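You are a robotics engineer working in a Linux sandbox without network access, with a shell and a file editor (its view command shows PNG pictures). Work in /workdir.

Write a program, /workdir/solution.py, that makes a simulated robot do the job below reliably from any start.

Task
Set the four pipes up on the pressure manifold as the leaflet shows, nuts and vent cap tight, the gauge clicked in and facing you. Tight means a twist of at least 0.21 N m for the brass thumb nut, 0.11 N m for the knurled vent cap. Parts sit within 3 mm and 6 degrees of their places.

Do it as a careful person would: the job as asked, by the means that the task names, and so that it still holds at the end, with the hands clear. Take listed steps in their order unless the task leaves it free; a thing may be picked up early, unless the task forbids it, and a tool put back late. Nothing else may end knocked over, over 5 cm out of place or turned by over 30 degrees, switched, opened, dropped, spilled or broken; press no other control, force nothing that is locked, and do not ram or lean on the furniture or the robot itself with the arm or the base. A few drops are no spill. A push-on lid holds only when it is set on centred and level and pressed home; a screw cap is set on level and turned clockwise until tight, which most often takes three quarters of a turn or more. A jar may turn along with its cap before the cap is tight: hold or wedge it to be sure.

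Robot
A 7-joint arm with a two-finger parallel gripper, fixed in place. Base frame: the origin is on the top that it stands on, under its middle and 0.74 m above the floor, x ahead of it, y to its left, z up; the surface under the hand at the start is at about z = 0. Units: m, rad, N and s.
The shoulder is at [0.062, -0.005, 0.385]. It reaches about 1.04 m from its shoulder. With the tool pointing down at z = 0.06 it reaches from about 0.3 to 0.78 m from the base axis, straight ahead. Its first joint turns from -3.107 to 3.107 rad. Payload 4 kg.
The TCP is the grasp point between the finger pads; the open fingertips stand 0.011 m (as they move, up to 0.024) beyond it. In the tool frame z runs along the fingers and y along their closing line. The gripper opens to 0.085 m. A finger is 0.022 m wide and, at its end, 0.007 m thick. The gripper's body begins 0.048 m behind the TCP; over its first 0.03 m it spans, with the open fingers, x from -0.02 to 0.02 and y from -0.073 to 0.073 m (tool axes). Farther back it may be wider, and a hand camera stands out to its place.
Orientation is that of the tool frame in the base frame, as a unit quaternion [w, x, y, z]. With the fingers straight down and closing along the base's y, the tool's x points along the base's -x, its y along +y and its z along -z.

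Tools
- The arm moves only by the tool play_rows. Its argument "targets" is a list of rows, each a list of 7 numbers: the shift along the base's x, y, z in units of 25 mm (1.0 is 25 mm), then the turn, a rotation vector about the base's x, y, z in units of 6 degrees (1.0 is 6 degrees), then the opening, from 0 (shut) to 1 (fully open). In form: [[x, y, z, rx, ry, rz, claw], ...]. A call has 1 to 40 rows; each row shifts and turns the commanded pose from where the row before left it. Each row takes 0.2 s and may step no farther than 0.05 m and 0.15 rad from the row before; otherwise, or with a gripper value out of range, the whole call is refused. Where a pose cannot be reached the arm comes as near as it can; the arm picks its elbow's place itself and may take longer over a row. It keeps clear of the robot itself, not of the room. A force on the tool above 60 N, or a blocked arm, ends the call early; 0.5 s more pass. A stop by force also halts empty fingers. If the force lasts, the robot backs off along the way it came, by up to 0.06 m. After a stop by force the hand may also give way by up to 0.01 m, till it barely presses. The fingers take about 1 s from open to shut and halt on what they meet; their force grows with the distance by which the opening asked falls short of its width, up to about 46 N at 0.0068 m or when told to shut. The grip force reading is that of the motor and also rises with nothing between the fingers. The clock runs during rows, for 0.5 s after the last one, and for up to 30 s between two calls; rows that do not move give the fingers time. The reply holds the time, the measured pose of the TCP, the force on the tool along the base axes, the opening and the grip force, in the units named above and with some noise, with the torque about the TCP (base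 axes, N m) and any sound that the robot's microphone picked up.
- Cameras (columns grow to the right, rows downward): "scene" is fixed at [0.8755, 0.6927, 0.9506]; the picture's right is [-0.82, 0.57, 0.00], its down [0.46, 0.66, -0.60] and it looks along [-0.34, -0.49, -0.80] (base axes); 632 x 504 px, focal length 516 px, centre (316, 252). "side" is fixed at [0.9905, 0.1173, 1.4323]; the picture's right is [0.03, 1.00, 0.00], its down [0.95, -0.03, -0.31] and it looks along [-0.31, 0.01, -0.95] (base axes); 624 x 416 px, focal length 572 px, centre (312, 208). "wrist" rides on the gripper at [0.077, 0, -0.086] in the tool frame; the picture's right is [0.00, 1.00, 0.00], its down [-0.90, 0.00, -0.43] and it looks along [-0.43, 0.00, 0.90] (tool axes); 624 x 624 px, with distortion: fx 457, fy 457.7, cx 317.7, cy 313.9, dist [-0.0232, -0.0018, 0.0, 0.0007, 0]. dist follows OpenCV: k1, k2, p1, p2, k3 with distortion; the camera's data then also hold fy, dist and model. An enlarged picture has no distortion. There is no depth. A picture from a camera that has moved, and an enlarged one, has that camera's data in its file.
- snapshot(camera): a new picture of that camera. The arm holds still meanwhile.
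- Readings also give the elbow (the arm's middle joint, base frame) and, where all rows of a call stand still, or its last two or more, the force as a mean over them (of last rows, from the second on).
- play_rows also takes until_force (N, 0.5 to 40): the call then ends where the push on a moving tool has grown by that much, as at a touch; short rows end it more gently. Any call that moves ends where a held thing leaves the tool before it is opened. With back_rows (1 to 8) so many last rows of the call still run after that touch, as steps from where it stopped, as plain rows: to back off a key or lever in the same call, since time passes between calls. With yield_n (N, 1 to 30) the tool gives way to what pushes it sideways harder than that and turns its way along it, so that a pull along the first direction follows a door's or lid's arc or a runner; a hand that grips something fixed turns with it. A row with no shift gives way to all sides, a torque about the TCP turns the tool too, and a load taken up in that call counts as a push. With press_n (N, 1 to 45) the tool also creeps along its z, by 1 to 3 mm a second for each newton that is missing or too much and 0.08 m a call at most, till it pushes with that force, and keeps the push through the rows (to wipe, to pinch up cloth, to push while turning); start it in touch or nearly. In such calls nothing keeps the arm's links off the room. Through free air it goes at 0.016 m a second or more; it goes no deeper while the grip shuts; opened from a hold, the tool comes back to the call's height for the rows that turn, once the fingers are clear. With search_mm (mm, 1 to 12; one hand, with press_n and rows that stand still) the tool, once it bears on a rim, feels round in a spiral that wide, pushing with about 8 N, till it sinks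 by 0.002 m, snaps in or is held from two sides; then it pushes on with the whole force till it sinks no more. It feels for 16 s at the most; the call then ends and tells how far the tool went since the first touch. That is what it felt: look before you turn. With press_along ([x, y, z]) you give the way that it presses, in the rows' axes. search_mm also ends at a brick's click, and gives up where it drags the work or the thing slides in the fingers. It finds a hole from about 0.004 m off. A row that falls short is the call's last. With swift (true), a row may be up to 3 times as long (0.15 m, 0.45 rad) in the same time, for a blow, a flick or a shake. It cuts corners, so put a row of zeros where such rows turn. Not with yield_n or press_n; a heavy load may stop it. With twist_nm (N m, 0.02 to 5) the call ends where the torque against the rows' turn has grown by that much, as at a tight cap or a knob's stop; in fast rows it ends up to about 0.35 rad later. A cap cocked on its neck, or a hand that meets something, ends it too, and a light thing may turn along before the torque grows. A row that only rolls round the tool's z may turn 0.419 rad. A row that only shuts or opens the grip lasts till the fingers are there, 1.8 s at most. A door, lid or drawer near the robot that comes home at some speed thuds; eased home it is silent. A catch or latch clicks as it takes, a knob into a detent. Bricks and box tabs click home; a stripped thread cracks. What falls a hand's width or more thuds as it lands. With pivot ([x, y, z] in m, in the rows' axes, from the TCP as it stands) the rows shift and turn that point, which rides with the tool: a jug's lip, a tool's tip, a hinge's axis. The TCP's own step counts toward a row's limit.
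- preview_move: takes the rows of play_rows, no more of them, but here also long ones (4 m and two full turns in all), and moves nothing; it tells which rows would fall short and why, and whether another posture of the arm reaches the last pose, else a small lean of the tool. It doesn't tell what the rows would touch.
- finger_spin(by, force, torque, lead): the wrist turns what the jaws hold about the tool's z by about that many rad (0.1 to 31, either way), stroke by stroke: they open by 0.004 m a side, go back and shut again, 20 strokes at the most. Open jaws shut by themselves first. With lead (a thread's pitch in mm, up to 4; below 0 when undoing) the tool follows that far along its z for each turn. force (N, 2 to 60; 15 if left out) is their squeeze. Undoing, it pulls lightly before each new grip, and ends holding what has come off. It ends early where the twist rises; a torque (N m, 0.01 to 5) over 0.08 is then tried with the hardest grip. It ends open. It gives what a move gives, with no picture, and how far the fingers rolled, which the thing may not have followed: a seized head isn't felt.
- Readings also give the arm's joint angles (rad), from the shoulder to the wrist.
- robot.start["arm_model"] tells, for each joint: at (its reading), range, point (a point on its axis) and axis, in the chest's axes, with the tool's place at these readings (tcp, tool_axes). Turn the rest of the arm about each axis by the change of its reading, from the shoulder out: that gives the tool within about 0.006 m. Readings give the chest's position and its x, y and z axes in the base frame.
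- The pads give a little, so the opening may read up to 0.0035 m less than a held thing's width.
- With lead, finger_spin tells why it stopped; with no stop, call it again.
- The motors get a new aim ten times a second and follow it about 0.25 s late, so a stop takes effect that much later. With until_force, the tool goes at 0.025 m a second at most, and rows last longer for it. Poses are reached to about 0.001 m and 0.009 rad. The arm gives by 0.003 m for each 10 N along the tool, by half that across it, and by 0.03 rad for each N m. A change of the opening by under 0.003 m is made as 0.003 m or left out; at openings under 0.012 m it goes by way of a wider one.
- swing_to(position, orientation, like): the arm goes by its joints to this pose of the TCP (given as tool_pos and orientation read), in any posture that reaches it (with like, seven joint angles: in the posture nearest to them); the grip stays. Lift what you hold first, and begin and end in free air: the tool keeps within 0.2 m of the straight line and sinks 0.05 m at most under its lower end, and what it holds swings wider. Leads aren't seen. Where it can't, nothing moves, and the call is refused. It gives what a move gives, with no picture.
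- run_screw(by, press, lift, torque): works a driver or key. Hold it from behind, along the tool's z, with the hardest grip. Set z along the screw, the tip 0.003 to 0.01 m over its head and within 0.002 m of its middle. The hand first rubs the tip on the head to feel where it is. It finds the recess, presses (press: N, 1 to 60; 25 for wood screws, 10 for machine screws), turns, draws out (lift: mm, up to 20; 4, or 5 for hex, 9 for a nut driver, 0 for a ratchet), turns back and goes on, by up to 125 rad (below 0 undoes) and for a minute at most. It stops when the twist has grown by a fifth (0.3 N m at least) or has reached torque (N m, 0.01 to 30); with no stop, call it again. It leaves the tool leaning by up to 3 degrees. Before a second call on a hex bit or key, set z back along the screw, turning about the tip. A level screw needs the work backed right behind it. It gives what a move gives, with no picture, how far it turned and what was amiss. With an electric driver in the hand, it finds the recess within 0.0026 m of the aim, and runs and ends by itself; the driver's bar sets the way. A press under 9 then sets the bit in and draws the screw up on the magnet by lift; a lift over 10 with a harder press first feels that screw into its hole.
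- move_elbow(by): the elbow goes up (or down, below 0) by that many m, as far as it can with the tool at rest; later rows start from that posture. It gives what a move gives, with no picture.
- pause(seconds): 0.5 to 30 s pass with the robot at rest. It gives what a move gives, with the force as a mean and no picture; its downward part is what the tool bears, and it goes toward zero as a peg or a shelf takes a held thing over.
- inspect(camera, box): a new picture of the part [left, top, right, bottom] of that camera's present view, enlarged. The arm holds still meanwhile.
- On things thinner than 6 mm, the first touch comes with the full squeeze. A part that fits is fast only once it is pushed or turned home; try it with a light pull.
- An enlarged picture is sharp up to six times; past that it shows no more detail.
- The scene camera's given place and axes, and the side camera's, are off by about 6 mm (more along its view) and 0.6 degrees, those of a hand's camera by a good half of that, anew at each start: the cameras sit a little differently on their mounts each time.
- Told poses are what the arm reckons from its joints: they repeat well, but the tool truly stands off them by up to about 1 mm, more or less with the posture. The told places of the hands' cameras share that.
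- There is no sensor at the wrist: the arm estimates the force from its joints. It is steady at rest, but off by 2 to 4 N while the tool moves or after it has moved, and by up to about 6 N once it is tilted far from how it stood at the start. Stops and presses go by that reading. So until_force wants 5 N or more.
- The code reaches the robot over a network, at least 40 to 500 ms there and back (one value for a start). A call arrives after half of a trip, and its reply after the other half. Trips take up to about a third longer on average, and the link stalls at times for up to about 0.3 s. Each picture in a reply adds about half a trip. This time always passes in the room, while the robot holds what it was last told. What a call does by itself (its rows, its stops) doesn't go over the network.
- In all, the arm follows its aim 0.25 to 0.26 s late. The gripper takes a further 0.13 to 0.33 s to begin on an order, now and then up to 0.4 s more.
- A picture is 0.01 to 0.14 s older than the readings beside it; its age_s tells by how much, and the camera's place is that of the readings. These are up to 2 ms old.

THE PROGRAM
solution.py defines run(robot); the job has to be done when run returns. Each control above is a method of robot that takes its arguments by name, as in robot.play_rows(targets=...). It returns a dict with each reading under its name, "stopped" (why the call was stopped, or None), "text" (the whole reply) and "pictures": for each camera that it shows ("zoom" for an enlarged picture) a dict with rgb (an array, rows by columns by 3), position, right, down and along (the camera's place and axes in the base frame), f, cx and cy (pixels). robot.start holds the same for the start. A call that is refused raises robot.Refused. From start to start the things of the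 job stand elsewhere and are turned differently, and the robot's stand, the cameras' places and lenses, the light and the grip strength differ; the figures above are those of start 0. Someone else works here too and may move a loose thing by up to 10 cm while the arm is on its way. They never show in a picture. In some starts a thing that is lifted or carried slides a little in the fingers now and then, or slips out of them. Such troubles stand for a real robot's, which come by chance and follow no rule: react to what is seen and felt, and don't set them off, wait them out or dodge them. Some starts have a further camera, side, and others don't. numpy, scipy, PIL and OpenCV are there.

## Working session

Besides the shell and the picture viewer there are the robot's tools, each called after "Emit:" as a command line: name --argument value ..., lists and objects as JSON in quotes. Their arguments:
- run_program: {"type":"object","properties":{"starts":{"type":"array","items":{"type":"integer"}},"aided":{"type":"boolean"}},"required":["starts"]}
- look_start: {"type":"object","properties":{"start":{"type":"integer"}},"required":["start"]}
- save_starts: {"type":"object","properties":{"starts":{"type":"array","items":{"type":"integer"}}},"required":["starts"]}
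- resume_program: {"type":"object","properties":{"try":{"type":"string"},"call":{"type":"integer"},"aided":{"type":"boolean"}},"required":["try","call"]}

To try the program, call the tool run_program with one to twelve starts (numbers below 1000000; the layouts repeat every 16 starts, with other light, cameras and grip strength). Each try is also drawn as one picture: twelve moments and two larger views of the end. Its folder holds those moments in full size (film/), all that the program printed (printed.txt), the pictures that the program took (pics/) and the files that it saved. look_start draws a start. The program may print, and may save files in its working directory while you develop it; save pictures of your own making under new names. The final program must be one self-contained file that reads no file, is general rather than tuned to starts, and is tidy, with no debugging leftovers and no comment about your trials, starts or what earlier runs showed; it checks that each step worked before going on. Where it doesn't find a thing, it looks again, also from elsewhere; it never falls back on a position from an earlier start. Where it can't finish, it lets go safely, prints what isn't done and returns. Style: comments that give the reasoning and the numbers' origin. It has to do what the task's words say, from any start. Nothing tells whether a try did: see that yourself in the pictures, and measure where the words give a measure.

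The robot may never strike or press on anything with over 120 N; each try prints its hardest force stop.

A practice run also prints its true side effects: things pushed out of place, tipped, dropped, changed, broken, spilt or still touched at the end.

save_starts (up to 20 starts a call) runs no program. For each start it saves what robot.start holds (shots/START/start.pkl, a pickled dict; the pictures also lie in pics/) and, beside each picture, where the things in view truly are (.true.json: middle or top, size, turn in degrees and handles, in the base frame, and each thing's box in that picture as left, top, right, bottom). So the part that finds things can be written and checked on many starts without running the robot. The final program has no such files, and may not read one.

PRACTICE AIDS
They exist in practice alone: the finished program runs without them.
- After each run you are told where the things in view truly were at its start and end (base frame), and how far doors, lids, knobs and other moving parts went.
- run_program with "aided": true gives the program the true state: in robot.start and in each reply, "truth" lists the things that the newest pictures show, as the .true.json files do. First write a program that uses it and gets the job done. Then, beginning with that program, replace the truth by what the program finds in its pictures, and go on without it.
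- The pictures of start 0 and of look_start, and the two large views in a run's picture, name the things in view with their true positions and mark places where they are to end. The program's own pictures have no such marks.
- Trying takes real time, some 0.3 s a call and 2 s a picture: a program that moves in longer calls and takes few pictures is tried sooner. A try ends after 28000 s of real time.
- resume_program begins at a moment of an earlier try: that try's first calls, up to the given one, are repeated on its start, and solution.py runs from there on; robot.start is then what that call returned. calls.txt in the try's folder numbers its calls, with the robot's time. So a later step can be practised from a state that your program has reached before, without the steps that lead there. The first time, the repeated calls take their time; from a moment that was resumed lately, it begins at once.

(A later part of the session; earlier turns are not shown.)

```bash
cd /workdir && sed -n 520,1060p solution.py
```

```text
    def laden(self, parts):
        """The thing and some parts on it, as one body."""
        solids = list(self.solids)
        for part in parts:
            for solid in map(copy.copy, part.solids):
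                solid.at = inverse(self.at) @ part.at @ solid.at
                solid.back = inverse(solid.at)
                solids.append(solid)
        return Thing(self.kind, self.at, solids)

    def depths(self, eye, rays):
        """Depth along each ray (columns) to each solid (rows)."""
        eye, rays = apply(inverse(self.at), eye), rays @ self.at[:3, :3]
        return np.array([solid.hit(eye, rays) for solid in self.solids])

    def columns(self, step):
        """The grid cells that the thing covers: x and y, and the heights of its
        top and its underside there. A pipe counts as solid."""
        if step in self.grids:
            return self.grids[step]
        corners = self.corners()
        low, high = np.floor(corners.min(axis=0) / step), np.ceil(corners.max(axis=0) / step)
        xy = step * np.mgrid[low[0]:high[0] + 1, low[1]:high[1] + 1].reshape(2, -1).T
        ends, body = [], Thing(self.kind, self.at, [rod(16, 0, 90)]) if self.kind in PIPES else self
        for z in (-50.0, 50.0):
            eye = np.r_[self.centre()[:2], z]
            depths = body.depths(eye, unit(np.c_[xy, 0 * xy[:, 0]] - eye))
            ends.append(z - np.sign(z) * depths.min(axis=0))
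        met = np.isfinite(ends).all(axis=0)
        self.grids[step] = xy[met], ends[1][met], ends[0][met]
        return self.grids[step]


def bears(base, part, margin=0.0):
    """Whether a part lies over the manifold or a tray, or within a margin of it."""
    return (np.abs(apply(inverse(base.at), part.centre()))[:2] < base.hull.max(axis=0)[:2] + margin).all()


def sunk(part, others):
    """How deep a pose puts a part into the table, a tray or the manifold's block."""
    corners = part.corners()
    floor = np.zeros(len(corners))
    for base in others:
        if base.kind in BASES:
            slab = base.solids[0].high
            floor[(np.abs(apply(inverse(base.at), corners))[:, :2] < slab[:2] - 4 * MM).all(axis=1)] = slab[2]
    return (floor - corners[:, 2]).max()


def colours_of(solids):
    return np.array([solid.colour or "" for solid in solids])


def first_met(things, eye, rays):
    """Depth and colour of what each ray meets first among the things."""
    depth, colour = np.full(len(rays), np.inf), np.full(len(rays), "", "U8")
    for thing in things:
        way = thing.centre() - eye
        near = np.flatnonzero(way @ way - (rays @ way) ** 2 < thing.radius ** 2)
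        if len(near):
            depths = thing.depths(eye, rays[near])
            nearer = depths.min(axis=0) < depth[near]
            depth[near[nearer]] = depths.min(axis=0)[nearer]
            colour[near[nearer]] = colours_of(thing.solids)[depths.argmin(axis=0)][nearer]
    return depth, colour


# ---------------------------------------------------------------------------
# Pictures
# ---------------------------------------------------------------------------

# Each hue is a sector in the plane of log(R/G) and log(B/G): its middle and
# half width (degrees), and how far from grey it begins. The pipes' walls
# mirror the table and go pale, hence the low figures for green and blue.
HUES = {"gold": (280, 15, 0.2), "red": (350, 24, 0.2), "green": (210, 22, 0.09), "blue": (132, 24, 0.13)}
# Grey things are told by the brightness under which they lie; the table is 1.
SHADES = {"black": 0.44, "grey": 0.72}


def sample(image, at):
    """An image's values at pixel places, 0 outside it. Images of bytes stand for 0 to 1."""
    values = ndimage.map_coordinates(image, [at[..., 1], at[..., 0]], np.float32, order=1)
    return values / 255 if image.dtype == np.uint8 else values


class View:
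    """One undistorted picture from the wrist camera."""

    def __init__(self, picture, tool, width, white=None):
        self.told = pose(picture["position"], Rotation.from_matrix(
            np.c_[picture["right"], picture["down"], picture["along"]]).as_matrix())
        self.tool, self.width = tool, width
        self.f = picture["f"]
        self.centre = np.array([picture["cx"], picture["cy"]]) - 0.5
        self.rgb = picture["rgb"]
        self.size = np.array(self.rgb.shape[1::-1])
        grey = self.rgb[::4, ::4].reshape(-1, 3).astype(np.float32)
        grey = grey[np.ptp(grey, axis=1) <= 0.2 * grey.max(axis=1) + 8]
        self.white = np.median(grey[grey.sum(1) >= np.percentile(grey.sum(1), 60)], axis=0) if white is None else white
        self.maps = {}
        self.mount(np.eye(4), 0.03)

    def mount(self, correction, margin=0.012):
        """Corrects the camera's told place, and masks the hand with a margin (rad)."""
        self.camera = self.told @ correction
        self.eye, self.back = self.camera[:3, 3], inverse(self.camera)
        self.free = np.full(self.size[::-1], 255, np.uint8)
        for solid in hand_solids(self.width):
            self.hide(apply(self.tool, solid.corners()), margin * self.f)

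    def project(self, points):
        local = apply(self.back, points)
        return self.centre + self.f * local[..., :2] / np.maximum(local[..., 2:], 0.005)

    def rays(self, pixels):
        return unit(np.c_[(pixels - self.centre) / self.f, np.ones(len(pixels))]) @ self.camera[:3, :3].T

    def hide(self, corners, margin):
        """Marks the picture of a convex body as telling nothing."""
        hull = cv2.convexHull(np.round(self.project(corners)).clip(-9000, 9000).astype(np.int32))
        cv2.fillConvexPoly(self.free, hull, 0)
        cv2.polylines(self.free, [hull], True, 0, 1 + 2 * int(margin))

    def sees(self, points):
        return sample(self.free, self.project(points)) > 0.5

    @functools.lru_cache(6)
    def light(self):
        """The picture with its grain smoothed and the table's colour as 1."""
        return cv2.GaussianBlur(self.rgb.astype(np.float32) / self.white, (0, 0), 0.6)

    def colour(self, name):
        """How surely each pixel has that colour."""
        if name not in self.maps:
            red, green, blue = cv2.split(self.light())
            strength, hue = cv2.cartToPolar(*(np.log((c + 0.06) / (green + 0.06)) for c in (red, blue)), angleInDegrees=True)
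            if name in HUES:
                middle, half, least = HUES[name]
                sure = ramp(strength, least, 2 * least) * ramp(180 - np.abs(np.abs(hue - middle) - 180), half + 8, half)
            else:
                sure = ramp((red + green + blue) / 3, SHADES[name] + 0.05, SHADES[name] - 0.05) * ramp(strength, 0.3, 0.2)
            self.maps[name] = np.uint8(255 * sure)
        return self.maps[name]


# ---------------------------------------------------------------------------
# Fitting a thing's outline to pictures
# ---------------------------------------------------------------------------

def outline_in(view, thing, others):
    """The visible points on the edges of the thing's coloured solids: their
    places, pixels, normals in the picture and weights. Last comes, for points
    of the silhouette, the colour that ends there; their normals point outward."""
    eye = apply(inverse(thing.at), view.eye)
    edges = [(k, *solid.edges(eye)) for k, solid in enumerate(thing.solids) if solid.colour]
    owner = np.concatenate([np.full(len(p), k) for k, p, _ in edges])
    points = apply(thing.at, np.vstack([p for _, p, _ in edges]))
    ways = np.vstack([w for _, _, w in edges]) @ thing.at[:3, :3].T
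    seen = view.sees(points)
    owner, points, ways = owner[seen], points[seen], ways[seen]
    pixels, distance = view.project(points), np.linalg.norm(points - view.eye, axis=1)
    tangents = (view.project(points + 1e-4 * ways) - pixels) * (distance / view.f / 1e-4)[:, None]
    normals = unit(tangents[:, ::-1] * (1, -1))
    # One ray to each side of a point tells whether it is hidden, and what lies beside it.
    aside = normals * (0.15 * MM * view.f / distance)[:, None]
    rays = view.rays(np.r_[pixels - aside, pixels + aside])
    depth, colour = (a.reshape(2, -1) for a in first_met([thing, *others], view.eye, rays))
    own = colours_of(thing.solids)[owner]
    inside = (colour == own) & (depth < distance + 8 * MM)
    keep = (depth.max(axis=0) > distance - MM) & inside.any(axis=0)
    normals = normals * np.where(inside[0], 1, -1)[:, None]
    ending = np.where((colour[0] != colour[1]) & (colour != "hole").all(axis=0), own, "")
    return points[keep], pixels[keep], normals[keep], np.linalg.norm(tangents, axis=1)[keep], ending[keep]


def edge_misses(view, thing, others, reach):
    """Looks across the thing's edges, up to `reach` metres either way, for the
    real ones. From afar only the end of a colour is unmistakable; within 2 mm
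    any step in the picture serves, and is sharper. Gives the edges' points, the
    direction in which each would have to move, by how much, and a weight."""
    points, pixels, normals, weights, ending = outline_in(view, thing, others)
    depth = apply(view.back, points)[:, 2]
    span = max(reach * view.f / np.linalg.norm(thing.centre() - view.eye), 1.5)
    step = max(span / 12, 0.5)
    offsets = step * np.arange(-int(1.3 * span / step) - 3, int(1.3 * span / step) + 4)
    at = pixels[:, None] + normals[:, None] * offsets[:, None]
    slope = np.zeros(at.shape[:2])
    if reach > 2 * MM:
        for colour in thing.colours:
            sure = sample(view.colour(colour), at[ending == colour])
            slope[ending == colour] = -0.3 * ndimage.gaussian_filter1d(sure, 1.5, order=1, mode="nearest")
    else:
        light = np.array([sample(view.light()[..., k], at) for k in range(3)])
        slope = np.sqrt((ndimage.gaussian_filter1d(light, 1.0, order=1, mode="nearest") ** 2).mean(axis=0))
    peak = (slope[:, 1:-1] >= slope[:, :-2]) & (slope[:, 1:-1] > slope[:, 2:]) & (slope[:, 1:-1] > 0)
    merit = peak * np.sqrt(np.abs(slope[:, 1:-1])) * np.exp(-0.5 * (offsets[1:-1] / span) ** 2)
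    best = merit.argmax(axis=1) + 1
    a, b, c = (slope[np.arange(len(best)), best + k] for k in (-1, 0, 1))
    misses = offsets[best] + step * np.clip(0.5 * (c - a) / np.maximum(2 * b - a - c, 1e-6), -1, 1)
    clear = sample(view.free, at[:, ::3]).min(axis=1, initial=1) > 0.5
    weights = weights * clear * peak.any(axis=1) * ramp(b, 0.006, 0.035)
    slant = (normals * (pixels - view.centre)).sum(axis=1) / view.f
    ways = np.c_[normals, -slant] @ view.camera[:3, :3].T
    return points, ways, misses * depth / view.f, weights


def solve_robustly(rows, misses, weights, scale, prior, stiffness):
    """Least squares that gives up on misses well over `scale`, and is drawn to
    `prior`. Edge errors are about 0.3 mm and shared by some six neighbours."""
    change = np.zeros(rows.shape[1])
    for k in range(4):
        weight = weights / (1 + ((misses - rows @ change) / (scale * (2 if k == 0 else 1))) ** 2) ** 2
        weighted = rows.T * weight / (6 * (0.3 * MM) ** 2)
        change = np.linalg.solve(weighted @ rows + np.diag(stiffness), weighted @ misses + stiffness * prior)
    return change


# How far (m and rad) a fit may be expected to move a thing from the first guess.
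FREE = np.array([0.02, 0.02, 0.01, 0.5, 0.5, 0.5])
LEVEL = np.array([0.02, 0.02, 0.01, 1e-4, 1e-4, 0.5])
STANDING = np.array([0.02, 0.02, 1e-5, 1e-4, 1e-4, 0.5])


def fit(thing, views, others=(), loose=FREE, reaches=(6, 4, 2.5, 1.8, 1.2, 1), axes=np.eye(3)):
    """The thing moved so that its outline lies on the pictures' edges. `loose`
    is given along `axes`. The arm's errors differ from view to view, so each of
    several views may slip by some 0.4 mm. The result's `support` is the share
    of the outline that found an edge close by."""
    first, slips = thing, np.zeros((len(views), 3))
    stiffness = np.r_[loose, np.full(slips.size, 0.4 * MM if len(views) > 1 else 1e-6)] ** -2.0
    for reach in np.array(reaches) * MM:
        found = [edge_misses(view, thing.placed(shifted(thing.at, slip)), others, reach) for view, slip in zip(views, slips)]
        points, ways, misses, weights = (np.concatenate(a) for a in zip(*found))
        centre = thing.centre()
        rows = np.c_[ways @ axes, np.cross(points - centre, ways) @ axes, block_diag(*(each[1] for each in found))]
        gone = np.r_[(centre - first.centre()) @ axes, turn_of(thing.at[:3, :3] @ first.at[:3, :3].T) @ axes, slips.ravel()]
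        change = solve_robustly(rows, misses, weights, 0.5 * reach, -gone, stiffness)
        spin = turn(axes @ change[3:6])
        thing = thing.placed(pose(centre + axes @ change[:3] - spin @ centre, spin) @ thing.at)
        slips += change[6:].reshape(-1, 3)
    close = np.exp(-0.5 * ((misses - rows @ change) / (0.5 * reach)) ** 2)
    thing.support = (np.minimum(4 * weights, 1) * close).sum() / max(len(weights), 10)
    return thing


def likeness(thing, views, others=(), unseen=0.0):
    """How well the thing's colours fill its silhouettes and end there, up to 1.
    What the others account for already counts little."""
    gain = area = 0
    cell = max(thing.radius / 30, 1.3 * MM)
    for view in views:
        corners = view.project(thing.corners())
        step = cell * view.f / max(apply(view.back, thing.centre())[2], 0.05)
        low, high = np.maximum(corners.min(axis=0) - 4 * step, 0), np.minimum(corners.max(axis=0) + 4 * step, view.size)
        if (high - low).min() < 4 * step:
            continue
        pixels = np.stack(np.meshgrid(*(np.arange(a, b, step) for a, b in zip(low, high))), -1)
        rays = view.rays(pixels.reshape(-1, 2))
        depth, colour, foreign, foreign_colour = (a.reshape(pixels.shape[:2]) for some in ([thing], others)
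                                                  for a in first_met(some, view.eye, rays))
        body, free = np.isfinite(depth), sample(view.free, pixels) > 0.5
        # Faces seen at a graze mirror their surroundings, and rims are blurred.
        facing = np.maximum(cell / np.hypot(cell, np.hypot(*np.gradient(np.minimum(depth, 9)))), 0.2)
        for name in thing.colours:
            sure = sample(view.colour(name), pixels)
            inside = (colour == name) & free & (depth < foreign + 2 * MM)
            ring = ndimage.binary_dilation(inside, iterations=3) & ~ndimage.binary_dilation(body | np.isfinite(foreign))
            gain += (np.minimum(2 * sure - 1, np.where(foreign_colour == name, 0.3, 1)) * facing)[inside].sum()
            gain -= sure[ring & free].sum() * (0.7 if name in HUES else 0.3)
            area += facing[inside].sum()
        if thing.kind == "gauge":
            gain -= (sample(view.colour("black"), pixels) * facing)[(colour == "dial") & free & (depth < foreign)].sum() / 2
    return gain / area if area * cell ** 2 > 1e-4 else unseen


def shows(support, share):
    """Whether a fitted thing is really there. Glare can wash the colour out of brass, but not its edges."""
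    return support > 0.75 or (support > 0.45 and share > 0.45)


def calibrate(views, manifold, correction, reaches):
    """Solves for the manifold's pose and for where the camera truly sits on the
    hand, which is told only to about 4 mm and 0.4 degrees. The two come apart
    because the views are taken with the hand turned differently."""
    loose = np.r_[0.02, 0.02, 0.7 * MM, 1e-4, 1e-4, 0.5, [4 * MM] * 3, [0.007] * 3]
    for reach in np.array(reaches) * MM:
        rows, misses, weights = [], [], []
        for view in views:
            view.mount(correction)
            points, ways, miss, weight = edge_misses(view, manifold, (), reach)
            lens = -np.c_[ways @ view.camera[:3, :3], np.cross(points - view.eye, ways) @ view.camera[:3, :3]]
            rows.append(np.c_[ways, np.cross(points - manifold.at[:3, 3], ways), lens])
            misses.append(miss)
            weights.append(weight)
        gone = np.r_[0, 0, manifold.at[2, 3], 0, 0, 0, correction[:3, 3], turn_of(correction[:3, :3])]
        change = solve_robustly(np.vstack(rows), np.concatenate(misses), np.concatenate(weights),
                                0.5 * reach, -gone, loose ** -2.0)
        manifold = manifold.placed(pose(manifold.at[:3, 3] + change[:3], turn(UP * change[5]) @ manifold.at[:3, :3]))
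        correction = correction @ pose(change[6:9], turn(change[9:]))
    return manifold, correction


# ---------------------------------------------------------------------------
# Finding things
# ---------------------------------------------------------------------------

TRAY_TOP = 8 * MM
# The table, a tray, and the pegs' ledges, which are as high as the manifold's block.
FLOORS = (0, TRAY_TOP, 20 * MM)
# How each kind may lie: tilts (degrees), the number of headings to try for a
# tilted or oblong one, and the heights of what may bear it.
RESTS = {"leaflet": ([0], 120, [0]), "manifold": ([0], 120, [0]), "yoke": ([0], 120, FLOORS),
         "gasket": ([0, 25, 55, 80], 12, FLOORS), "stopper": ([0, 61, 139], 12, FLOORS),
         "nut": ([0, 45, 90, 135, 180], 8, FLOORS), "cap": ([0, 45, 90, 180], 8, FLOORS), "gauge": ([90, -90], 18, FLOORS)}
RESTS.update({pipe: ([0, 90], 48, FLOORS) for pipe in PIPES})
OBLONG = ("leaflet", "manifold", "yoke", "gauge")
# The robot's stand is black and reaches about this far from its axis. The arm can't grip there.
STAND = 0.22
CELL, LAYER, LAYERS = 3 * MM, 4 * MM, 30


def resting(thing, rot, x, y, floor):
    """The thing turned by rot, its centre over x, y, lying on a floor."""
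    turned = thing.placed(pose(rot=rot))
    centre = turned.centre()
    return thing.placed(pose((x - centre[0], y - centre[1], floor - turned.corners()[:, 2].min()), rot))


@functools.lru_cache(None)
def stencils(kind):
    """Each way that the kind may lie, at x = y = 0, with voxels to test for each
    of its colours: their indices and weights, plus within it, minus around it."""
    tilts, headings, floors = RESTS[kind]
    model, found = Thing(kind, np.eye(4)), []
    for tilt, floor in itertools.product(tilts, floors):
        round_one = tilt % 180 == 0 and kind not in OBLONG
        for yaw in np.linspace(0, 2 * np.pi, 1 if round_one else headings, endpoint=False):
            thing = resting(model, turn(UP * yaw) @ turn((np.radians(tilt), 0, 0)), 0, 0, floor)
            parts = {}
            for colour in thing.colours:
                xy, top, under = thing.only(colour).columns(CELL)
                inner = np.vstack([np.c_[xy, under + share * (top - under)] for share in (0.3, 0.7)])
                ring = np.vstack([inner + (a * CELL, b * CELL, 0) for a, b in ((2, 0), (-2, 0), (0, 2), (0, -2))])
                ring = ring[cKDTree(xy).query(ring[:, :2])[0] > 1.2 * CELL]
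                inner, ring = (p[::len(p) // 70 + 1] for p in (inner, ring))
                parts[colour] = (np.round(np.r_[inner, ring] / (CELL, CELL, LAYER)).astype(int),
                                 np.r_[np.full(len(inner), 1 / len(inner)), np.full(len(ring), -0.7 / len(ring))])
            found.append((thing, parts))
    return found


class Evidence:
    """For each voxel over the table and each colour: the share of the views of
    that voxel that show the colour there. Only a real body gets it from all of
    them; colours on the floor or the shelves fall on different voxels."""

    def __init__(self, views, low, high):
        self.views, self.low = views, np.array(low, float)
        self.shape = tuple(np.ceil((np.array(high) - low) / CELL).astype(int))
        self.volumes = {}
        self.count = np.stack([np.uint8(np.maximum(layer / 255, 1.7) * 4) for layer in self.cast(view.free for view in views)], -1)

    def cast(self, maps):
        """Layer by layer, the sum of the views' maps as they fall on the voxels."""
        maps = [cv2.GaussianBlur(image, (0, 0), 0.002 * view.f) for view, image in zip(self.views, maps)]
        for k in range(LAYERS):
            total = np.zeros(self.shape, np.float32)
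            grid = np.array([[0, CELL, self.low[0]], [CELL, 0, self.low[1]], [0, 0, k * LAYER], [0, 0, 1]])
            for view, image in zip(self.views, maps):
                lens = np.array([[view.f, 0, view.centre[0]], [0, view.f, view.centre[1]], [0, 0, 1]]) @ view.back[:3]
                total += cv2.warpPerspective(image, lens @ grid, self.shape[::-1], flags=cv2.INTER_LINEAR | cv2.WARP_INVERSE_MAP)
            yield total

    def volume(self, colour):
        """The shares for one colour, as bytes."""
        if colour not in self.volumes:
            votes = self.cast(view.colour(colour) & view.free for view in self.views)
            self.volumes = dict(list(self.volumes.items())[-2:])
            self.volumes[colour] = np.stack([np.uint8(np.minimum(4 * layer / self.count[..., k], 255))
                                             for k, layer in enumerate(votes)], -1)
        return self.volumes[colour]

    def unexplained(self, colour, others):
        """The volume of a colour, less what lies in or under known things of that colour."""
        volume = self.volume(colour).copy()
        for other in others:
            if colour in other.colours and other.kind in (*PARTS, "manifold"):
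                xy, top, _ = other.only(colour).columns(CELL)
                cells = np.round((xy - self.low) / CELL + 1e-6).astype(int)
                within = ((cells >= 0) & (cells < self.shape)).all(axis=1)
                volume[tuple(cells[within].T)] *= np.arange(LAYERS) * LAYER > top[within, None] + LAYER
        return volume

    def guesses(self, kind, spots, tries, others):
        """The likeliest `spots` places of the kind, each with up to `tries` poses."""
        ways = stencils(kind)
        margin = 2 * int(ways[0][0].radius / CELL) + 6
        volumes = {colour: np.pad(self.unexplained(colour, others), ((margin, margin), (margin, margin), (0, 0))) for colour in ways[0][1]}
        main = min(volumes, key=lambda colour: colour not in HUES)
        tinted = [np.argwhere(layer > 0.45 * 255) for layer in np.moveaxis(volumes[main], 2, 0)]
        strides = np.array(volumes[main].strides) // volumes[main].itemsize
        pool = []
        for k, (_, parts) in enumerate(ways):
            # Only places that put one of two inner voxels on its colour are worth a test.
            inner = parts[main][0][parts[main][1] > 0]
            bases = np.unique(np.concatenate([(tinted[z] - (x, y)) @ strides[:2]
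                                              for x, y, z in inner[[len(inner) // 5, -len(inner) // 3]]]))
            scores = sum(volumes[colour].ravel()[bases + offset] * weight for colour, (voxels, weights) in parts.items()
                         for offset, weight in zip(voxels @ strides, weights)) / (255 * len(parts))
            cells = np.c_[bases // strides[0], bases % strides[0] // strides[1]] - margin
            pool.append(np.c_[scores, np.full(len(bases), k), self.low + CELL * cells][scores > 0.25])
        pool = np.vstack(pool)
        pool = pool[np.hypot(*pool[:, 2:].T) > STAND * (kind in PARTS)]
        pool, found = pool[np.argsort(-pool[:, 0])], []
        while len(pool) and len(found) < spots:
            near = np.hypot(*(pool[:, 2:] - pool[0, 2:]).T) < max(0.02, 0.6 * ways[0][0].radius)
            chosen = []
            for _, k, x, y in pool[near][np.sort(np.unique(pool[near, 1], return_index=True)[1])]:
                thing = ways[int(k)][0]
                if len(chosen) < tries and all(differs(kind, thing.at, other.at) for other in chosen):
                    chosen.append(thing.placed(shifted(thing.at, (x, y, 0))))
            found.append(chosen)
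            pool = pool[~near]
        return found


def differs(kind, a, b):
    """Whether two poses are turned so differently that one fit won't serve for both."""
    axis = 0 if kind in OBLONG else 2
    angle = angle_between(a[:3, axis], b[:3, axis])
    return min(angle, np.pi - angle if kind in (*PIPES, "yoke") else np.pi) > np.radians(35 if axis else 15)


def best_views(views, thing, count=6):
    """The views that show most of a thing's colours, and from nearest."""
    points = apply(thing.at, np.vstack([solid.corners()[::3] for solid in thing.solids if solid.colour in thing.colours]))
    merits = [view.sees(points).mean() / np.linalg.norm(view.eye - points.mean(axis=0)) for view in views]
    return [views[k] for k in np.argsort(merits)[::-1][:count] if merits[k] > 0.3]


def freedom(kind):
    return STANDING if kind in ("leaflet", *BASES) else FREE


def merit(thing):
    """Of two fits that are about as good, the upright one is the likelier."""
    return thing.share + 1.5 * thing.support + 0.08 * (tilt_of(thing.at) < 0.2)


def find(kind, count, evidence, others, sure=0.6):
    """Up to `count` things of the kind, beside the others that are known."""
    candidates = []
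    for guesses in evidence.guesses(kind, 2 * count + 6, 2 if kind in ("leaflet", "manifold", "yoke") else 5, others) if count else ():
        views = best_views(evidence.views, guesses[0])
        # The leaflet's patches are so narrow that only a fit brings them onto their colours.
        least = -1 if kind == "leaflet" else 0.1
        if len(views) < 2 or all(likeness(guess, views, others) < least for guess in guesses[:5 if kind == "gauge" else 2]):
            continue
        if kind == "yoke":
            # Its long sides hardly tell where along them it lies.
            guesses = [guess.placed(guess.at @ spot(x)) for guess in guesses[:1] for x in range(-40, 41, 10)]
        fits = [fit(guess, views, others, freedom(kind)) for guess in guesses]
        # Any deep shadow fills a black thing's silhouette, but it doesn't have its edges.
        fits = [thing for thing in fits if thing.support > 0.3 or "black" not in thing.colours]
        candidates += [(thing, views) for thing in fits if -4 * MM < thing.corners()[:, 2].min() < 0.03]
    found = []
    while candidates and len(found) < count:
        for thing, views in candidates:
            thing.share = likeness(thing, views, others + found)
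        best = max((thing for thing, _ in candidates), key=merit)
        if best.share < sure:
            break
        found.append(best)
        candidates = [c for c in candidates if np.linalg.norm(c[0].centre() - found[-1].centre()) > 0.02]
    return found


def find_tray(kind, row, offset, views, others):
    """A tray, from the pose of the row of parts that lies `offset` along its y."""
    fits = []
    for yaw in heading(row[:3, 0]) + np.radians([0, 180, -10, 10, 170, 190]):
        guess = Thing(kind, flat_pose(*row[:2, 3], 0, yaw) @ spot(0, -offset))
        some = best_views(views, guess)
        thing = fit(guess, some, others, STANDING * 3, (25, 15, 8, 4, 2, 1.5))
        fits.append((likeness(thing, some, others) + thing.support - 5 * abs(
            apply(inverse(thing.at), row[:3, 3])[1] - offset * MM), thing))
    return max(fits, key=lambda pair: pair[0])[1]


def read_order(leaflet, views):
    """The pipes in the order in which the leaflet's large drawing shows them."""
    shown = np.zeros((4, 4))
    for k, at in enumerate(DRAWN_PIPES):
        points = apply(leaflet.at @ at, np.outer(np.arange(-9, 10, 3) * MM, (0, 1, 0)))
        for view in best_views(views, leaflet):
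            pixels = view.project(points[view.sees(points)])
            shown[k] += [sample(view.colour(colour), pixels).sum() for colour in PIPES.values()]
    order = max(itertools.permutations(range(4)), key=lambda order: np.sqrt(shown[range(4), order]).sum())
    return [list(PIPES)[k] for k in order]


# ---------------------------------------------------------------------------
# Room for the hand
# ---------------------------------------------------------------------------

def widened(heights, cells):
    return cv2.dilate(heights, cv2.getStructuringElement(cv2.MORPH_ELLIPSE, (2 * int(round(cells)) + 1,) * 2))


class Terrain:
    """A height map of the things round a place, or without one a coarse map of
    the whole table. The hand comes and goes straight up and down, so a pose
    that is over the map has a free way too."""

    MARGINS = np.array([20, 12, 8, 6, 4, 3, 2, 1, 0]) * MM

    def __init__(self, things, centre=None):
        half, self.step = (1.1, 4 * MM) if centre is None else (0.36, MM)
        centre = np.zeros(2) if centre is None else centre[:2]
        self.things, self.size = things, int(2 * half / self.step)
        self.low = np.round((centre - half) / self.step) * self.step
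        heights = np.zeros(self.size ** 2, np.float32)
        for thing in things:
            if np.abs(thing.centre()[:2] - centre).max() < half + thing.radius:
                xy, top, _ = thing.columns(self.step)
                np.maximum.at(heights, self.cells(xy), top)
        self.heights = heights.reshape(self.size, self.size)
        self.heights[[0, -1]] = self.heights[:, [0, -1]] = 0
        self.maps = {}

    def cells(self, points):
        cells = np.clip(np.round((points[..., :2] - self.low) / self.step).astype(int), 0, self.size - 1)
        return cells[..., 0] * self.size + cells[..., 1]

    def under(self, points, margin=0.0):
        """The greatest height within a margin of each point."""
        if margin not in self.maps:
            self.maps[margin] = widened(self.heights, margin / self.step).ravel()
        return self.maps[margin][self.cells(points)]

    def room(self, tools, opening):
```

```bash
cd /workdir && sed -n 1060,1560p solution.py
```

```text
    def room(self, tools, opening):
        """The widest margin that the hand keeps at each tool pose; below 0 where it touches."""
        points = hand_points(round(opening, 3))
        # The fingertips' places are known best, so they may pass closest over things.
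        sag = 0.7 * MM + 4 * MM * ramp(tip(opening) - points[:, 2], 0.01, 0.045)
        room = np.full(len(tools), self.MARGINS[0])
        for first in range(0, len(tools), 50):
            some = tools[first:first + 50]
            world = (points @ some[:, :3, :3].transpose(0, 2, 1) + some[:, None, :3, 3] - np.outer(sag, UP)).reshape(-1, 3)
            which = first + np.repeat(np.arange(len(some)), len(points))
            for margin, less in zip(self.MARGINS, np.r_[self.MARGINS[1:], -MM]):
                low = world[:, 2] < self.under(world, margin)
                which, world = which[low], world[low]
                room[which] = less
        return room

    def cramp(self, tools, opening):
        """A cost for having little room."""
        room = self.room(tools, opening)
        return np.where(room < 0, np.inf, np.interp(room / MM, (0, 2, 4, 8, 20), (1.5, 0.6, 0.3, 0.1, 0)))

    def table(self):
        return self if self.step > MM else Terrain(self.things)

    def strain(self, tools):
        """A cost for the arm's posture; without end where its limbs, 0.1 m thick, would touch something."""
        wrist, elbow, cost = posture(tools)
        limbs = np.concatenate([np.linspace(end, elbow, 7) for end in (wrist, SHOULDER + 0 * wrist)])
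        return np.where((limbs[..., 2] - 0.065 > self.table.under(limbs, 0.05)).all(axis=0), cost, np.inf)

    def shortfall(self, tool, points, floor):
        """How far the tool has to rise for the points to pass well over everything, and over `floor`."""
        world = apply(tool, points)
        return (np.maximum(self.under(world, 0.02) + 0.025, floor) - world[:, 2]).max()


# ---------------------------------------------------------------------------
# Choosing grips
# ---------------------------------------------------------------------------

# For each kind, in mm: its width between the pads; the stretch of its side that
# the pads bear on; and how far the fingertips may reach past that stretch's
# middle. Last comes the most that the hand may lean against the part's axis.
HOLDS = {"stopper": (36, (12, 25), (6, 2.5), 180), "nut": (29.6, (6, 15), (4.5, 2), 180),
         "cap": (27.4, (1, 17), (6, 2), 180), "gauge": (48, (-10, 8), (7, 2), 180), "yoke": (34, (0, 10), (4, 1.5), 15)}
HOLDS.update({pipe: (32, (54, 90), (12, 6), 90) for pipe in PIPES})
# A gasket is taken by its wall, since it squashes out of a grip from outside.
WALL = 5.7 * MM
# The gap left at each pad on the way in or out, and what a narrow one costs.
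GAPS = {7 * MM: 0.0, 4 * MM: 0.15, 2.5 * MM: 0.4}


def width_of(kind):
    return WALL if kind == "gasket" else HOLDS[kind][0] * MM


def wall_grips():
    """Only a corner of the pads dips into a gasket: the whole 22 mm would wedge in its bore and stay there."""
    grips, costs = [], []
    for lean, side, (depth, cost) in itertools.product(np.radians((-45, -30, 30, 45)), (-1, 1), ((4.5, 0), (2.2, 0.6))):
        rot = turn((0, lean, 0)) @ DOWN
        # The line along which the pad cuts the gasket's top is centred on the wall.
        corner = np.array([depth / np.tan(2 * lean), side * 15.5, 3 - depth]) * MM
        grips.append(pose(corner - rot @ (np.sign(lean) * 11 * MM, 0, tip(WALL)), rot))
        # With a lean over 0 the camera sees the gasket at a graze, and judges its place less well.
        costs.append(cost + 0.25 * (lean > 0))
    return np.array(grips), np.array(costs)


@functools.lru_cache(None)
def grips_of(kind):
    """The ways to hold a kind, as tool poses in its frame, and a cost for each."""
    if kind == "gasket":
        return wall_grips()
    width, (low, high), depths, most = HOLDS[kind]
    grips, costs = [], []
    for lean, aside, depth in itertools.product(range(-165, 181, 15), (0, -5, 5), depths):
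        rot = turn((0, np.radians(lean), 0)) @ DOWN
        # The grip is the better, the longer the line of contact that lies on the pad.
        line = np.outer(np.linspace(low - high, high - low, 40) / 2, rot[2]) + (aside, 0, -depth)
        contact = (high - low) * ((np.abs(line[:, 0]) < 10) & (line[:, 2] < -0.5)).mean()
        if abs(lean) <= most and contact > 5:
            grips.append(pose(MM * UP * (low + high) / 2 + rot @ (-aside * MM, 0, depth * MM - tip(width * MM)), rot))
            costs.append(0.6 * ramp(contact, min(0.9 * (high - low), 25), 4) + 0.02 * abs(aside))
    if kind == "gauge":
        # Its case is a drum with its back up, and any diameter clear of the stem will do.
        yaws = [(side + by, abs(by) / 200) for side in (-90, 90) for by in range(-45, 46, 15)]
        grips = [CASE @ pose(rot=DOWN) @ flat_pose(0, 0, 0, np.radians(yaw)) @ grip for yaw, _ in yaws for grip in grips]
        # Seen edge on, the case hides both its dial and its stem.
        costs = [cost + more for _, more in yaws for cost in costs]
        costs += 0.5 * ramp(np.abs(unit((inverse(CASE) @ grips @ LENS)[:, :3, 3])[:, 2]), 0.55, 0.4)
    return np.array(grips), np.array(costs)


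@functools.lru_cache(None)
def symmetries(kind):
    """The turns that leave a kind looking the same."""
    yaws = {"gauge": [0], "yoke": [0, 180]}.get(kind, range(0, 360, 10))
    flips = [np.eye(4)]
    if kind in PIPES or kind == "gasket":
        flips.append(pose(2 * Thing(kind, np.eye(4)).middle, DOWN))
    return np.array([flat_pose(0, 0, 0, np.radians(yaw)) @ flip for yaw in yaws for flip in flips])


def way_in(tools):
    """The direction from which the fingers slide over a part: from above, along the pads."""
    closing = tools[..., :3, 1]
    return unit(UP - closing * closing[..., 2:])


# A way to have the hand on a thing: the thing's pose, the tool's, and the opening on the way in or out.
Way = collections.namedtuple("Way", "at tool opening")


class Access:
    """For each grip of a kind, the best way to have it on a thing at one pose, and its cost."""

    def __init__(self, kind, grips, at, terrain, gaps=GAPS, like=None):
        self.twins = at @ symmetries(kind)
        self.tools = self.twins[None] @ grips[:, None]
        rises, slants = self.tools[..., 2, 2], np.abs(self.tools[..., 2, 1])
        some = np.nonzero((rises < -0.4) & (slants < 0.52))
        tools = self.tools[some]
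        # The arm has to reach it at the height of travel, too.
        strain = terrain.strain(tools) + 0.3 * posture(raised(tools, 0.13))[2]
        strain += 0.5 * np.arccos(np.clip(-rises[some], -1, 1)) ** 2 + 3 * slants[some] ** 2
        if like:
            strain += np.minimum(10 * np.linalg.norm(tools[:, :3, :3] - like.tool[:3, :3], axis=(1, 2)), 2)
        some, tools, strain = tuple(index[strain < 9] for index in some), tools[strain < 9], strain[strain < 9]
        openings = {width_of(kind) + 2 * gap: gaps[gap] for gap in gaps}
        self.openings = list(openings)
        costs = np.full((*rises.shape, len(openings)), np.inf)
        before = shifted(tools, 0.03 * way_in(tools))
        for k, opening in enumerate(openings):
            costs[(*some, k)] = strain + openings[opening] + np.maximum(terrain.cramp(tools, opening), terrain.cramp(before, opening))
        self.best = costs.reshape(len(grips), -1).argmin(axis=1)
        self.costs = costs.min(axis=(1, 2))

    def way(self, grip):
        twin, opening = divmod(self.best[grip], len(self.openings))
        return Way(self.twins[twin], self.tools[grip, twin], self.openings[opening])


# ---------------------------------------------------------------------------
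# Planning: from where a part lies to its place, putting it down on the way if need be
# ---------------------------------------------------------------------------

# The tilts (degrees) at which a part stays put when it is set down for a new grip.
STATION_TILTS = {"stopper": (0, 61), "nut": (0, 90), "cap": (0, 90), "gauge": (90, -90)}
# What it costs to put a part down and take it anew.
REGRIP = 0.6
WIDE_GAP = {7 * MM: 0.0}


def clearings(thing, others, table, count=2):
    """Level, free places within easy reach, as x, y and height. `table` holds
    points known to lie on the table, so all between them does, too."""
    terrain = Terrain(others)
    xy = terrain.low + terrain.step * np.moveaxis(np.indices(terrain.heights.shape), 0, -1)
    on_table = np.zeros(terrain.heights.shape, np.uint8)
    cv2.fillConvexPoly(on_table, cv2.convexHull(np.int32((table - terrain.low)[:, ::-1] / terrain.step)), 1)

    def distance(free):
        return ndimage.distance_transform_edt(free) * terrain.step

    level = np.maximum(*(distance((np.abs(terrain.heights - floor) < 2 * MM) & (on_table > 0)) for floor in (0, TRAY_TOP)))
    merit = (3 * np.minimum(level, thing.radius + 0.035) + np.minimum(distance(terrain.heights < 0.035), 0.12)
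             + 0.5 * np.minimum(distance(terrain.heights < 0.16), 0.2) - 0.1 * np.linalg.norm(xy - thing.centre()[:2], axis=2)
             - np.maximum(np.abs(np.linalg.norm(xy - SHOULDER[:2], axis=2) - 0.5), 0.06))
    merit[level < thing.radius + 0.008] = -np.inf
    found = []
    while len(found) < count and np.isfinite(merit.max()):
        best = np.unravel_index(merit.argmax(), merit.shape)
        found.append((*xy[best], TRAY_TOP * (terrain.heights[best] > 4 * MM)))
        merit[np.linalg.norm(xy - xy[best], axis=2) < 0.15] = -np.inf
    return found


def stations(thing, grips, others, table, drop=0.0):
    """Poses in which the thing may be set down, or let fall by `drop`, each as an Access."""
    found = []
    for x, y, floor in clearings(thing, others, table):
        terrain = Terrain(others, np.array([x, y]))
        for tilt in STATION_TILTS.get(thing.kind, (0,)):
            for yaw in range(0, 360, 30) if tilt or thing.kind in OBLONG else (0,):
                rot = turn(UP * np.radians(yaw)) @ turn((np.radians(tilt), 0, 0))
                found.append(Access(thing.kind, grips, resting(thing, rot, x, y, floor + drop).at, terrain, WIDE_GAP))
    if thing.kind == "gauge":
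        # It stands upright only in the holder on the tray, with its hexagon on the rim.
        for tray in (other for other in others if other.kind == "yoke tray"):
            terrain = Terrain(others, (tray.at @ HOLDER)[:3, 3])
            found += [Access("gauge", grips, tray.at @ HOLDER @ flat_pose(0, 0, 12 * MM, np.radians(yaw)), terrain, WIDE_GAP)
                      for yaw in range(0, 360, 30)]
    return found


def plan(thing, goal, others, table):
    """The first move on the cheapest way to the goal, or without one to any station: the Way to
    take the thing, the Way to leave it, and whether that is at the goal. None if there is no way."""
    grips, grip_costs = grips_of(thing.kind)
    taking = Access(thing.kind, grips, thing.at, Terrain(others, thing.centre()))
    first = taking.costs + grip_costs
    # For each grip: what the rest of the way costs once the thing is held in it, and where it goes next.
    to_go, ends, end = np.full(len(grips), np.inf), np.full(len(grips), None), None
    if goal is not None:
        ends[:] = end = Access(thing.kind, grips, goal, Terrain(others, goal[:3, 3]))
        # A part goes into its place best with the hand in line with it.
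        to_go = end.costs + 1.5 * np.arccos(np.clip(-grips[:, 2, 2], -1, 1)) ** 2
    if (first + to_go).min() >= first.min() + (to_go + grip_costs).min() + REGRIP:
        for stop in stations(thing, grips, others, table) * 3:
            via = stop.costs + (REGRIP + (stop.costs + grip_costs + to_go).min() if end else 0)
            ends[via < to_go] = stop
            to_go = np.minimum(via, to_go)
    grip = (first + to_go).argmin()
    return (taking.way(grip), ends[grip].way(grip), ends[grip] is end) if np.isfinite(first + to_go)[grip] else None


# ---------------------------------------------------------------------------
# The bench: what is where, and getting about over it
# ---------------------------------------------------------------------------

PARTS = {"yoke": 1, "gauge": 1, **{pipe: 1 for pipe in PIPES}, "stopper": 4, "nut": 2, "gasket": 4, "cap": 1}
# The leaflet, the tallest thing, ends at 0.27 m.
SURVEY_HEIGHT = 0.36
# A pipe on a tray ends at 0.1 m; passing over that clears one that was moved unseen, too.
TRAVEL_FLOOR = 0.12
# The other parts end below 0.05 m. Once the pipes are up, a part is carried no higher than need be.
CARRY_FLOOR = 0.07
# The stages of a fit (mm) for a thing whose place is known to a millimetre or two.
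FINE = (1.8, 1.2, 0.8, 0.6, 0.6)
# A force that surely is a touch: the arm's estimate is off by up to 6 N in motion.
BUMP = 12


class Bench:
    def __init__(self, robot):
        self.arm = Arm(robot)
        self.things = []
        self.held = None  # a Thing, posed in the tool's frame
        self.table = None  # points known to lie on the table
        self.correction = np.eye(4)
        self.whole = View(robot.start["pictures"]["wrist"], self.arm.tool, self.arm.width)

    def all(self, kind):
        return [thing for thing in self.things if thing.kind == kind]

    def one(self, kind):
        return self.all(kind)[0]

    def without(self, *some):
        return [thing for thing in self.things if thing not in some]

    def in_hand(self):
        """The held thing, posed in the base frame."""
        return self.held.placed(self.arm.tool @ self.held.at)

    def outline(self, width):
        """Points all over the hand and what it holds, in the tool's frame."""
        points = hand_points(round(width, 3))
        if self.held:
            points = np.vstack([points] + [apply(self.held.at, solid.edges(np.ones(3))[0]) for solid in self.held.solids])
        return points

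    # -- Moving ---------------------------------------------------------------

    def route(self, to, floor):
        """Rows that swing the hand round to a pose, or to a point over it, rising over what is in the way."""
        a, b = self.arm.polar(), to_polar(to)
        stride = 0.025 if self.held else 0.04
        way = np.linalg.norm([b[0] - a[0], (b[1] - a[1]) * max(a[0], b[0]), b[2] - a[2]])
        turning = abs(b[1] - a[1] + b[5] - a[5]) + np.linalg.norm(b[3:5] - a[3:5])
        shares = np.linspace(0, 1, int(max(way / stride, turning / 0.125)) + 2)
        path = [from_polar(a + (b - a) * share) for share in shares]
        terrain = Terrain(self.things)
        points = self.outline(self.arm.width)
        rises = np.array([terrain.shortfall(tool, points, floor) for tool in path])
        # The arm cuts corners by about a row, so each rise holds for the next rows too.
        rises = np.maximum(ndimage.maximum_filter1d(rises, 3), 0)
        rises = (rises - 0.7 * stride * np.abs(np.subtract.outer(*[np.arange(len(path))] * 2))).max(axis=1)
        path = [raised(tool, rise) for tool, rise in zip(path, rises)]
        rows = blend(self.arm.aim, path[0], stride) + path[:1]
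        for start, end in zip(path, path[1:]):
            rows += blend(start, end, 0.049, 0.14)
        return rows + path[-1:]

    def travel(self, to, opening=None, floor=TRAVEL_FLOOR):
        """Goes to a pose by way of free air, and feels its way down the last stretch."""
        if self.arm.wound() and np.linalg.norm(to - self.arm.aim) > 0.2:
            self.unwind()
        if self.held and all(thing.seated for thing in self.things if thing.kind in PIPES):
            floor = CARRY_FLOOR
        rows = self.route(to, floor)
        if not self.arm.reaches(rows + [to]):
            self.arm.call("move_elbow", by=0.3)
            if not self.arm.reaches(rows + [to]):
                raise Trouble("the arm doesn't reach")
        # Empty fingers change their opening, but only once they have risen.
        late = len(rows) if self.held or opening is None else len(rows) - min(len(rows) // 2, 6)
        self.check(self.arm.follow(rows, [self.arm.opening] * late + [opening] * (len(rows) - late)))
        self.arm.square_up()
        if self.arm.aim[2, 3] - to[2, 3] > 5 * MM:
            self.check(self.arm.line(to, until_force=BUMP))

    def unwind(self):
        """High up and nearly straight, the wrist can go back to its usual bend while the hand moves little."""
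        _, azimuth, _, _, _, roll = self.arm.polar()
        self.arm.follow(self.route(from_polar([0.63, azimuth, 0.44, 0, -0.79, roll]), 0.3))
        if self.arm.wound():
            self.arm.swing([azimuth, 0.35, 0, 1.6, 0, 0.5, 0])

    @staticmethod
    def check(stopped):
        if stopped:
            raise Trouble(f"the arm stopped: {stopped}")

    # -- Taking pictures ------------------------------------------------------

    def snap(self, thing=None, margin=0.015):
        """The whole picture, or the part round a thing enlarged."""
        low, side = np.zeros(2), self.whole.size.min()
        if thing:
            local = apply(inverse(self.arm.tool @ LENS @ self.correction), thing.centre())
            # Enlarging gains nothing beyond six times.
            side = int(np.clip(2 * (thing.radius + margin) * self.whole.f / local[2], side / 6, side))
            low = np.clip(self.whole.centre + self.whole.f * local[:2] / local[2] - side / 2, 0, self.whole.size - side)
        reply = self.arm.call("inspect", camera="wrist", box=[int(v) for v in (*low, *(low + side))])
        view = View(reply["pictures"]["zoom"], self.arm.tool, self.arm.width, self.whole.white if thing else None)
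        if not thing:
            self.whole = view
        self.mount([view])
        return view

    def mount(self, views):
        """Applies the calibration, and masks the leaflet, whose drawings look like the parts."""
        for view in views:
            view.mount(self.correction, 0.014 if self.things else 0.03)
            for leaflet in self.all("leaflet"):
                view.hide(apply(leaflet.at, leaflet.solids[0].corners()), 0.01 * view.f)

    def viewpoints(self, thing, count, distance):
        """Tool poses that show the thing unhidden and from well apart, for little travel."""
        centre, tools = thing.centre(), []
        for slant, azimuth, roll, far in itertools.product(
                (0.15, 0.45, 0.7), np.radians(np.arange(0, 360, 30)), np.radians(np.arange(-90, 91, 30)), (1, 1.25, 1.6)):
            along = turn(UP * azimuth) @ turn((0, slant, 0)) @ -UP
            camera = turn_onto(LENS[:3, 2] * (1, -1, -1), turn(-UP * (azimuth + roll)) @ along)
            rot = turn(UP * (azimuth + roll)) @ camera @ DOWN
            tools.append(pose(centre - far * distance * along - rot @ LENS[:3, 3], rot))
        tools, terrain = np.array(tools), Terrain(self.things)
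        tools = tools[np.isfinite(terrain.strain(tools)) & (tools[:, 2, 2] < -0.6)]
        tools = tools[[terrain.shortfall(tool, self.outline(FULL_OPEN)[::3], TRAVEL_FLOOR) <= 0 for tool in tools]]
        if not len(tools):
            raise Trouble(f"there is no way to look at the {thing.kind}")
        eyes = tools[:, :3, :3] @ LENS[:3, 3] + tools[:, :3, 3]
        ways, spans = unit(eyes - centre), np.linalg.norm(eyes - centre, axis=1)
        corners = thing.corners()[::len(thing.hull) // 8 + 1]
        tall = [other for other in self.without(thing) if other.corners()[:, 2].max() > centre[2] + 0.01]
        hidden = np.mean([np.isfinite(first_met(tall, corner, unit(eyes - corner))[0]) for corner in corners], axis=0)
        polars = np.array([to_polar(tool) for tool in tools])
        costs = 2 * hidden + 4 * spans + 0.4 * np.arccos(-tools[:, 2, 2]) + 0.5 * (ways[:, 2] > 0.95) + terrain.strain(tools)
        chosen, roll = [], self.arm.polar()[5]
        for _ in range(count):
            apart = np.arccos(np.clip(ways @ ways[chosen].T, -1, 1)).min(axis=1, initial=0.7)
            chosen.append(np.argmin(costs + 0.1 * np.abs(polars[:, 5] - roll) - 3 * apart))
            roll = polars[chosen[-1], 5]
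        return tools[chosen]

    def views_of(self, thing, count=2, distance=0.25, zoom=True):
        """Whole pictures of the thing's place, and enlarged ones."""
        wide, close = [], []
        for tool in self.viewpoints(thing, count, distance):
            self.travel(tool, FULL_OPEN)
            wide.append(self.snap())
            if zoom:
                close.append(self.snap(thing))
        return wide, close

    def sweep(self, again=False):
        """Pictures nearly straight down, from two arcs round the robot. Leaning
        out by 0.445 rad sets the camera upright. A second sweep looks from elsewhere."""
        azimuths = np.arange(-97.5, 98, 15) if again else np.arange(-90, 91, 15)
        if self.arm.polar()[1] > 0:
            azimuths = azimuths[::-1]
        near, far = ((0.5, -0.1), (0.72, -0.6)) if again else ((0.44, -0.25), (0.66, -0.445))
        views = []
        for (radius, lean), azimuth in [(near, a) for a in azimuths] + [(far, a) for a in azimuths[::-1]]:
            self.travel(from_polar([radius, np.radians(azimuth), SURVEY_HEIGHT, 0, lean, 0]), FULL_OPEN, 0.3)
            views.append(self.snap())
        return views

    @staticmethod
    def evidence(views, centre=None):
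        if centre is not None:
            return Evidence(views, centre[:2] - 0.2, centre[:2] + 0.2)
        eyes = np.array([view.eye[:2] for view in views])
        return Evidence(views, eyes.min(axis=0) - 0.3, eyes.max(axis=0) + 0.3)

    # -- Knowing where things are -----------------------------------------------

    def survey(self):
        """Finds everything, and calibrates the camera."""
        self.arm.line(raised(self.arm.aim, max(SURVEY_HEIGHT - self.arm.aim[2, 3], 0)))
        self.arm.square_up()
        self.things, views = [], []
        for again in (False, True):
            views += self.sweep(again)
            if len(self.things) < 2:
                self.things = find("manifold", 1, self.evidence(views), [], 0.3)
                if self.things:
                    # The leaflet may show only at a graze, where the camera's error of some mm would hide it.
                    self.fit_camera(best_views(views, self.things[0], 8))
                    self.mount(views)
                    self.things += find("leaflet", 1, self.evidence(views), self.things, 0.2)
                if len(self.things) < 2:
                    continue
                self.calibrate(views)
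            self.mount(views)
            evidence = self.evidence(views)
            for kind, count in PARTS.items():
                self.things += find(kind, count - len(self.all(kind)), evidence, self.things, 0.5)
            if all(len(self.all(kind)) == count for kind, count in PARTS.items()):
                break
        if len(self.things) < 2:
            raise Trouble("the manifold or the leaflet is nowhere to be seen")
        self.find_trays(views)
        self.table = np.vstack([thing.corners()[:, :2] for thing in self.things])

    def calibrate(self, views):
        """Looks at the manifold with the hand rolled and leant in six ways."""
        manifold, near = self.one("manifold"), []
        terrain = Terrain(self.things)
        for roll, lean, height in ((-1.6, 0, 0.3), (-0.8, 0.2, 0.24), (0, -0.3, 0.22), (0.8, 0.2, 0.24), (1.6, 0, 0.3), (0, 0.1, 0.33)):
            tool = from_polar([*to_polar(manifold.at)[:2], height, 0, lean, roll])
            camera = tool @ LENS
            aimed = camera[:3, 3] + camera[:3, 2] * (0.03 - camera[2, 3]) / camera[2, 2]
            tool = shifted(tool, (manifold.at[:3, 3] - aimed) * (1, 1, 0))
            tool = raised(tool, max(terrain.shortfall(tool, hand_points(FULL_OPEN), 0), 0))
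            if np.isfinite(terrain.strain(tool[None])[0]):
                self.travel(tool)
                near.append(self.snap())
        self.fit_camera(near + best_views(views, manifold, 5))

    def fit_camera(self, views):
        manifold = self.one("manifold")
        fitted, self.correction = calibrate(views, manifold, self.correction, (6, 4, 3, 2, 1.5, 1, 1, 0.7))
        manifold.move(fitted.at)

    def read_leaflet(self):
        """The pipes in the order of the ports."""
        leaflet = self.one("leaflet")
        wide, _ = self.views_of(Thing("drawing", leaflet.at, [Block((-15, 55, 1), (190, 95, 2), None, SHEET)]), 2, zoom=False)
        for view in wide:
            view.mount(self.correction)
        leaflet.move(fit(leaflet, wide, self.without(leaflet), STANDING).at)
        return read_order(leaflet, wide)

    def find_trays(self, views):
        """The trays are as grey as shadows are, so they are sought from what lies on their pegs."""
        gaskets = np.array([gasket.centre() for gasket in self.all("gasket") if gasket.centre()[2] > 0.015])
        if len(gaskets) > 1:
            row = flat_pose(*gaskets.mean(axis=0), heading(np.linalg.svd(gaskets - gaskets.mean(axis=0))[2][0]))
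            self.things.append(find_tray("gasket tray", row, 75, views, self.things))
        for yoke in self.all("yoke"):
            self.things.append(find_tray("yoke tray", yoke.at, -65, views, self.things))

    def track(self, base, views, slides=(10, 6, 4, 2.5)):
        """Follows the manifold or a tray, which slides at a touch of 2 N. The parts that
        are set up hide much of the manifold, so their edges count too. Returns the fit's support."""
        seated = [part for part in self.things if part.seated and bears(base, part)]
        body, others = base.laden(seated), self.without(base, *seated) + ([self.in_hand()] if self.held else [])
        loose = np.array([MM, MM, 1e-6, 1e-5, 1e-5, 0.003])
        fitted = fit(body, views, others, loose, FINE)
        if fitted.support < 0.6:
            slid = fit(body, views, others, slides[0] * loose, slides + FINE)
            # One picture is easily misread, so it has to speak the more clearly for a jump.
            fitted = slid if slid.support > fitted.support + 0.15 / len(views) else fitted
        self.shift(base, fitted.at)
        return fitted.support

    def shift(self, thing, at):
        """What is on the manifold or a tray goes along with it."""
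        riders = [other for other in self.things if other.kind in PARTS and thing.kind not in PARTS and bears(thing, other)]
        change = at @ inverse(thing.at)
        for other in [thing] + riders:
            other.move(change @ other.at)

    def measure(self, thing, wide, close, also):
        """Fits a loose thing to close views, from its last pose and those in `also`. Returns whether it is there."""
        others = self.without(thing)
        guesses = [thing] + [thing.placed(at) for at in also]
        if thing.kind in ("stopper", "nut", "cap", "gauge"):
            # From afar these look much the same either way up.
            flip = pose(thing.middle) @ pose(rot=turn(np.pi * (UP if thing.kind == "gauge" else np.array([1, 0, 0]))))
            guesses.append(thing.placed(thing.at @ flip @ pose(-thing.middle)))
        for attempt in range(2):
            fits = [fit(fit(guess, wide, others), close, others, reaches=FINE) for guess in guesses]
            for each in fits:
                each.share = likeness(each, close, others)
            best = max(fits, key=lambda each: merit(each) - 0.5 * ramp(sunk(each, others), 2.5 * MM, 4.5 * MM))
            if attempt or (best.support > 0.6 and best.share > 0.5):
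```

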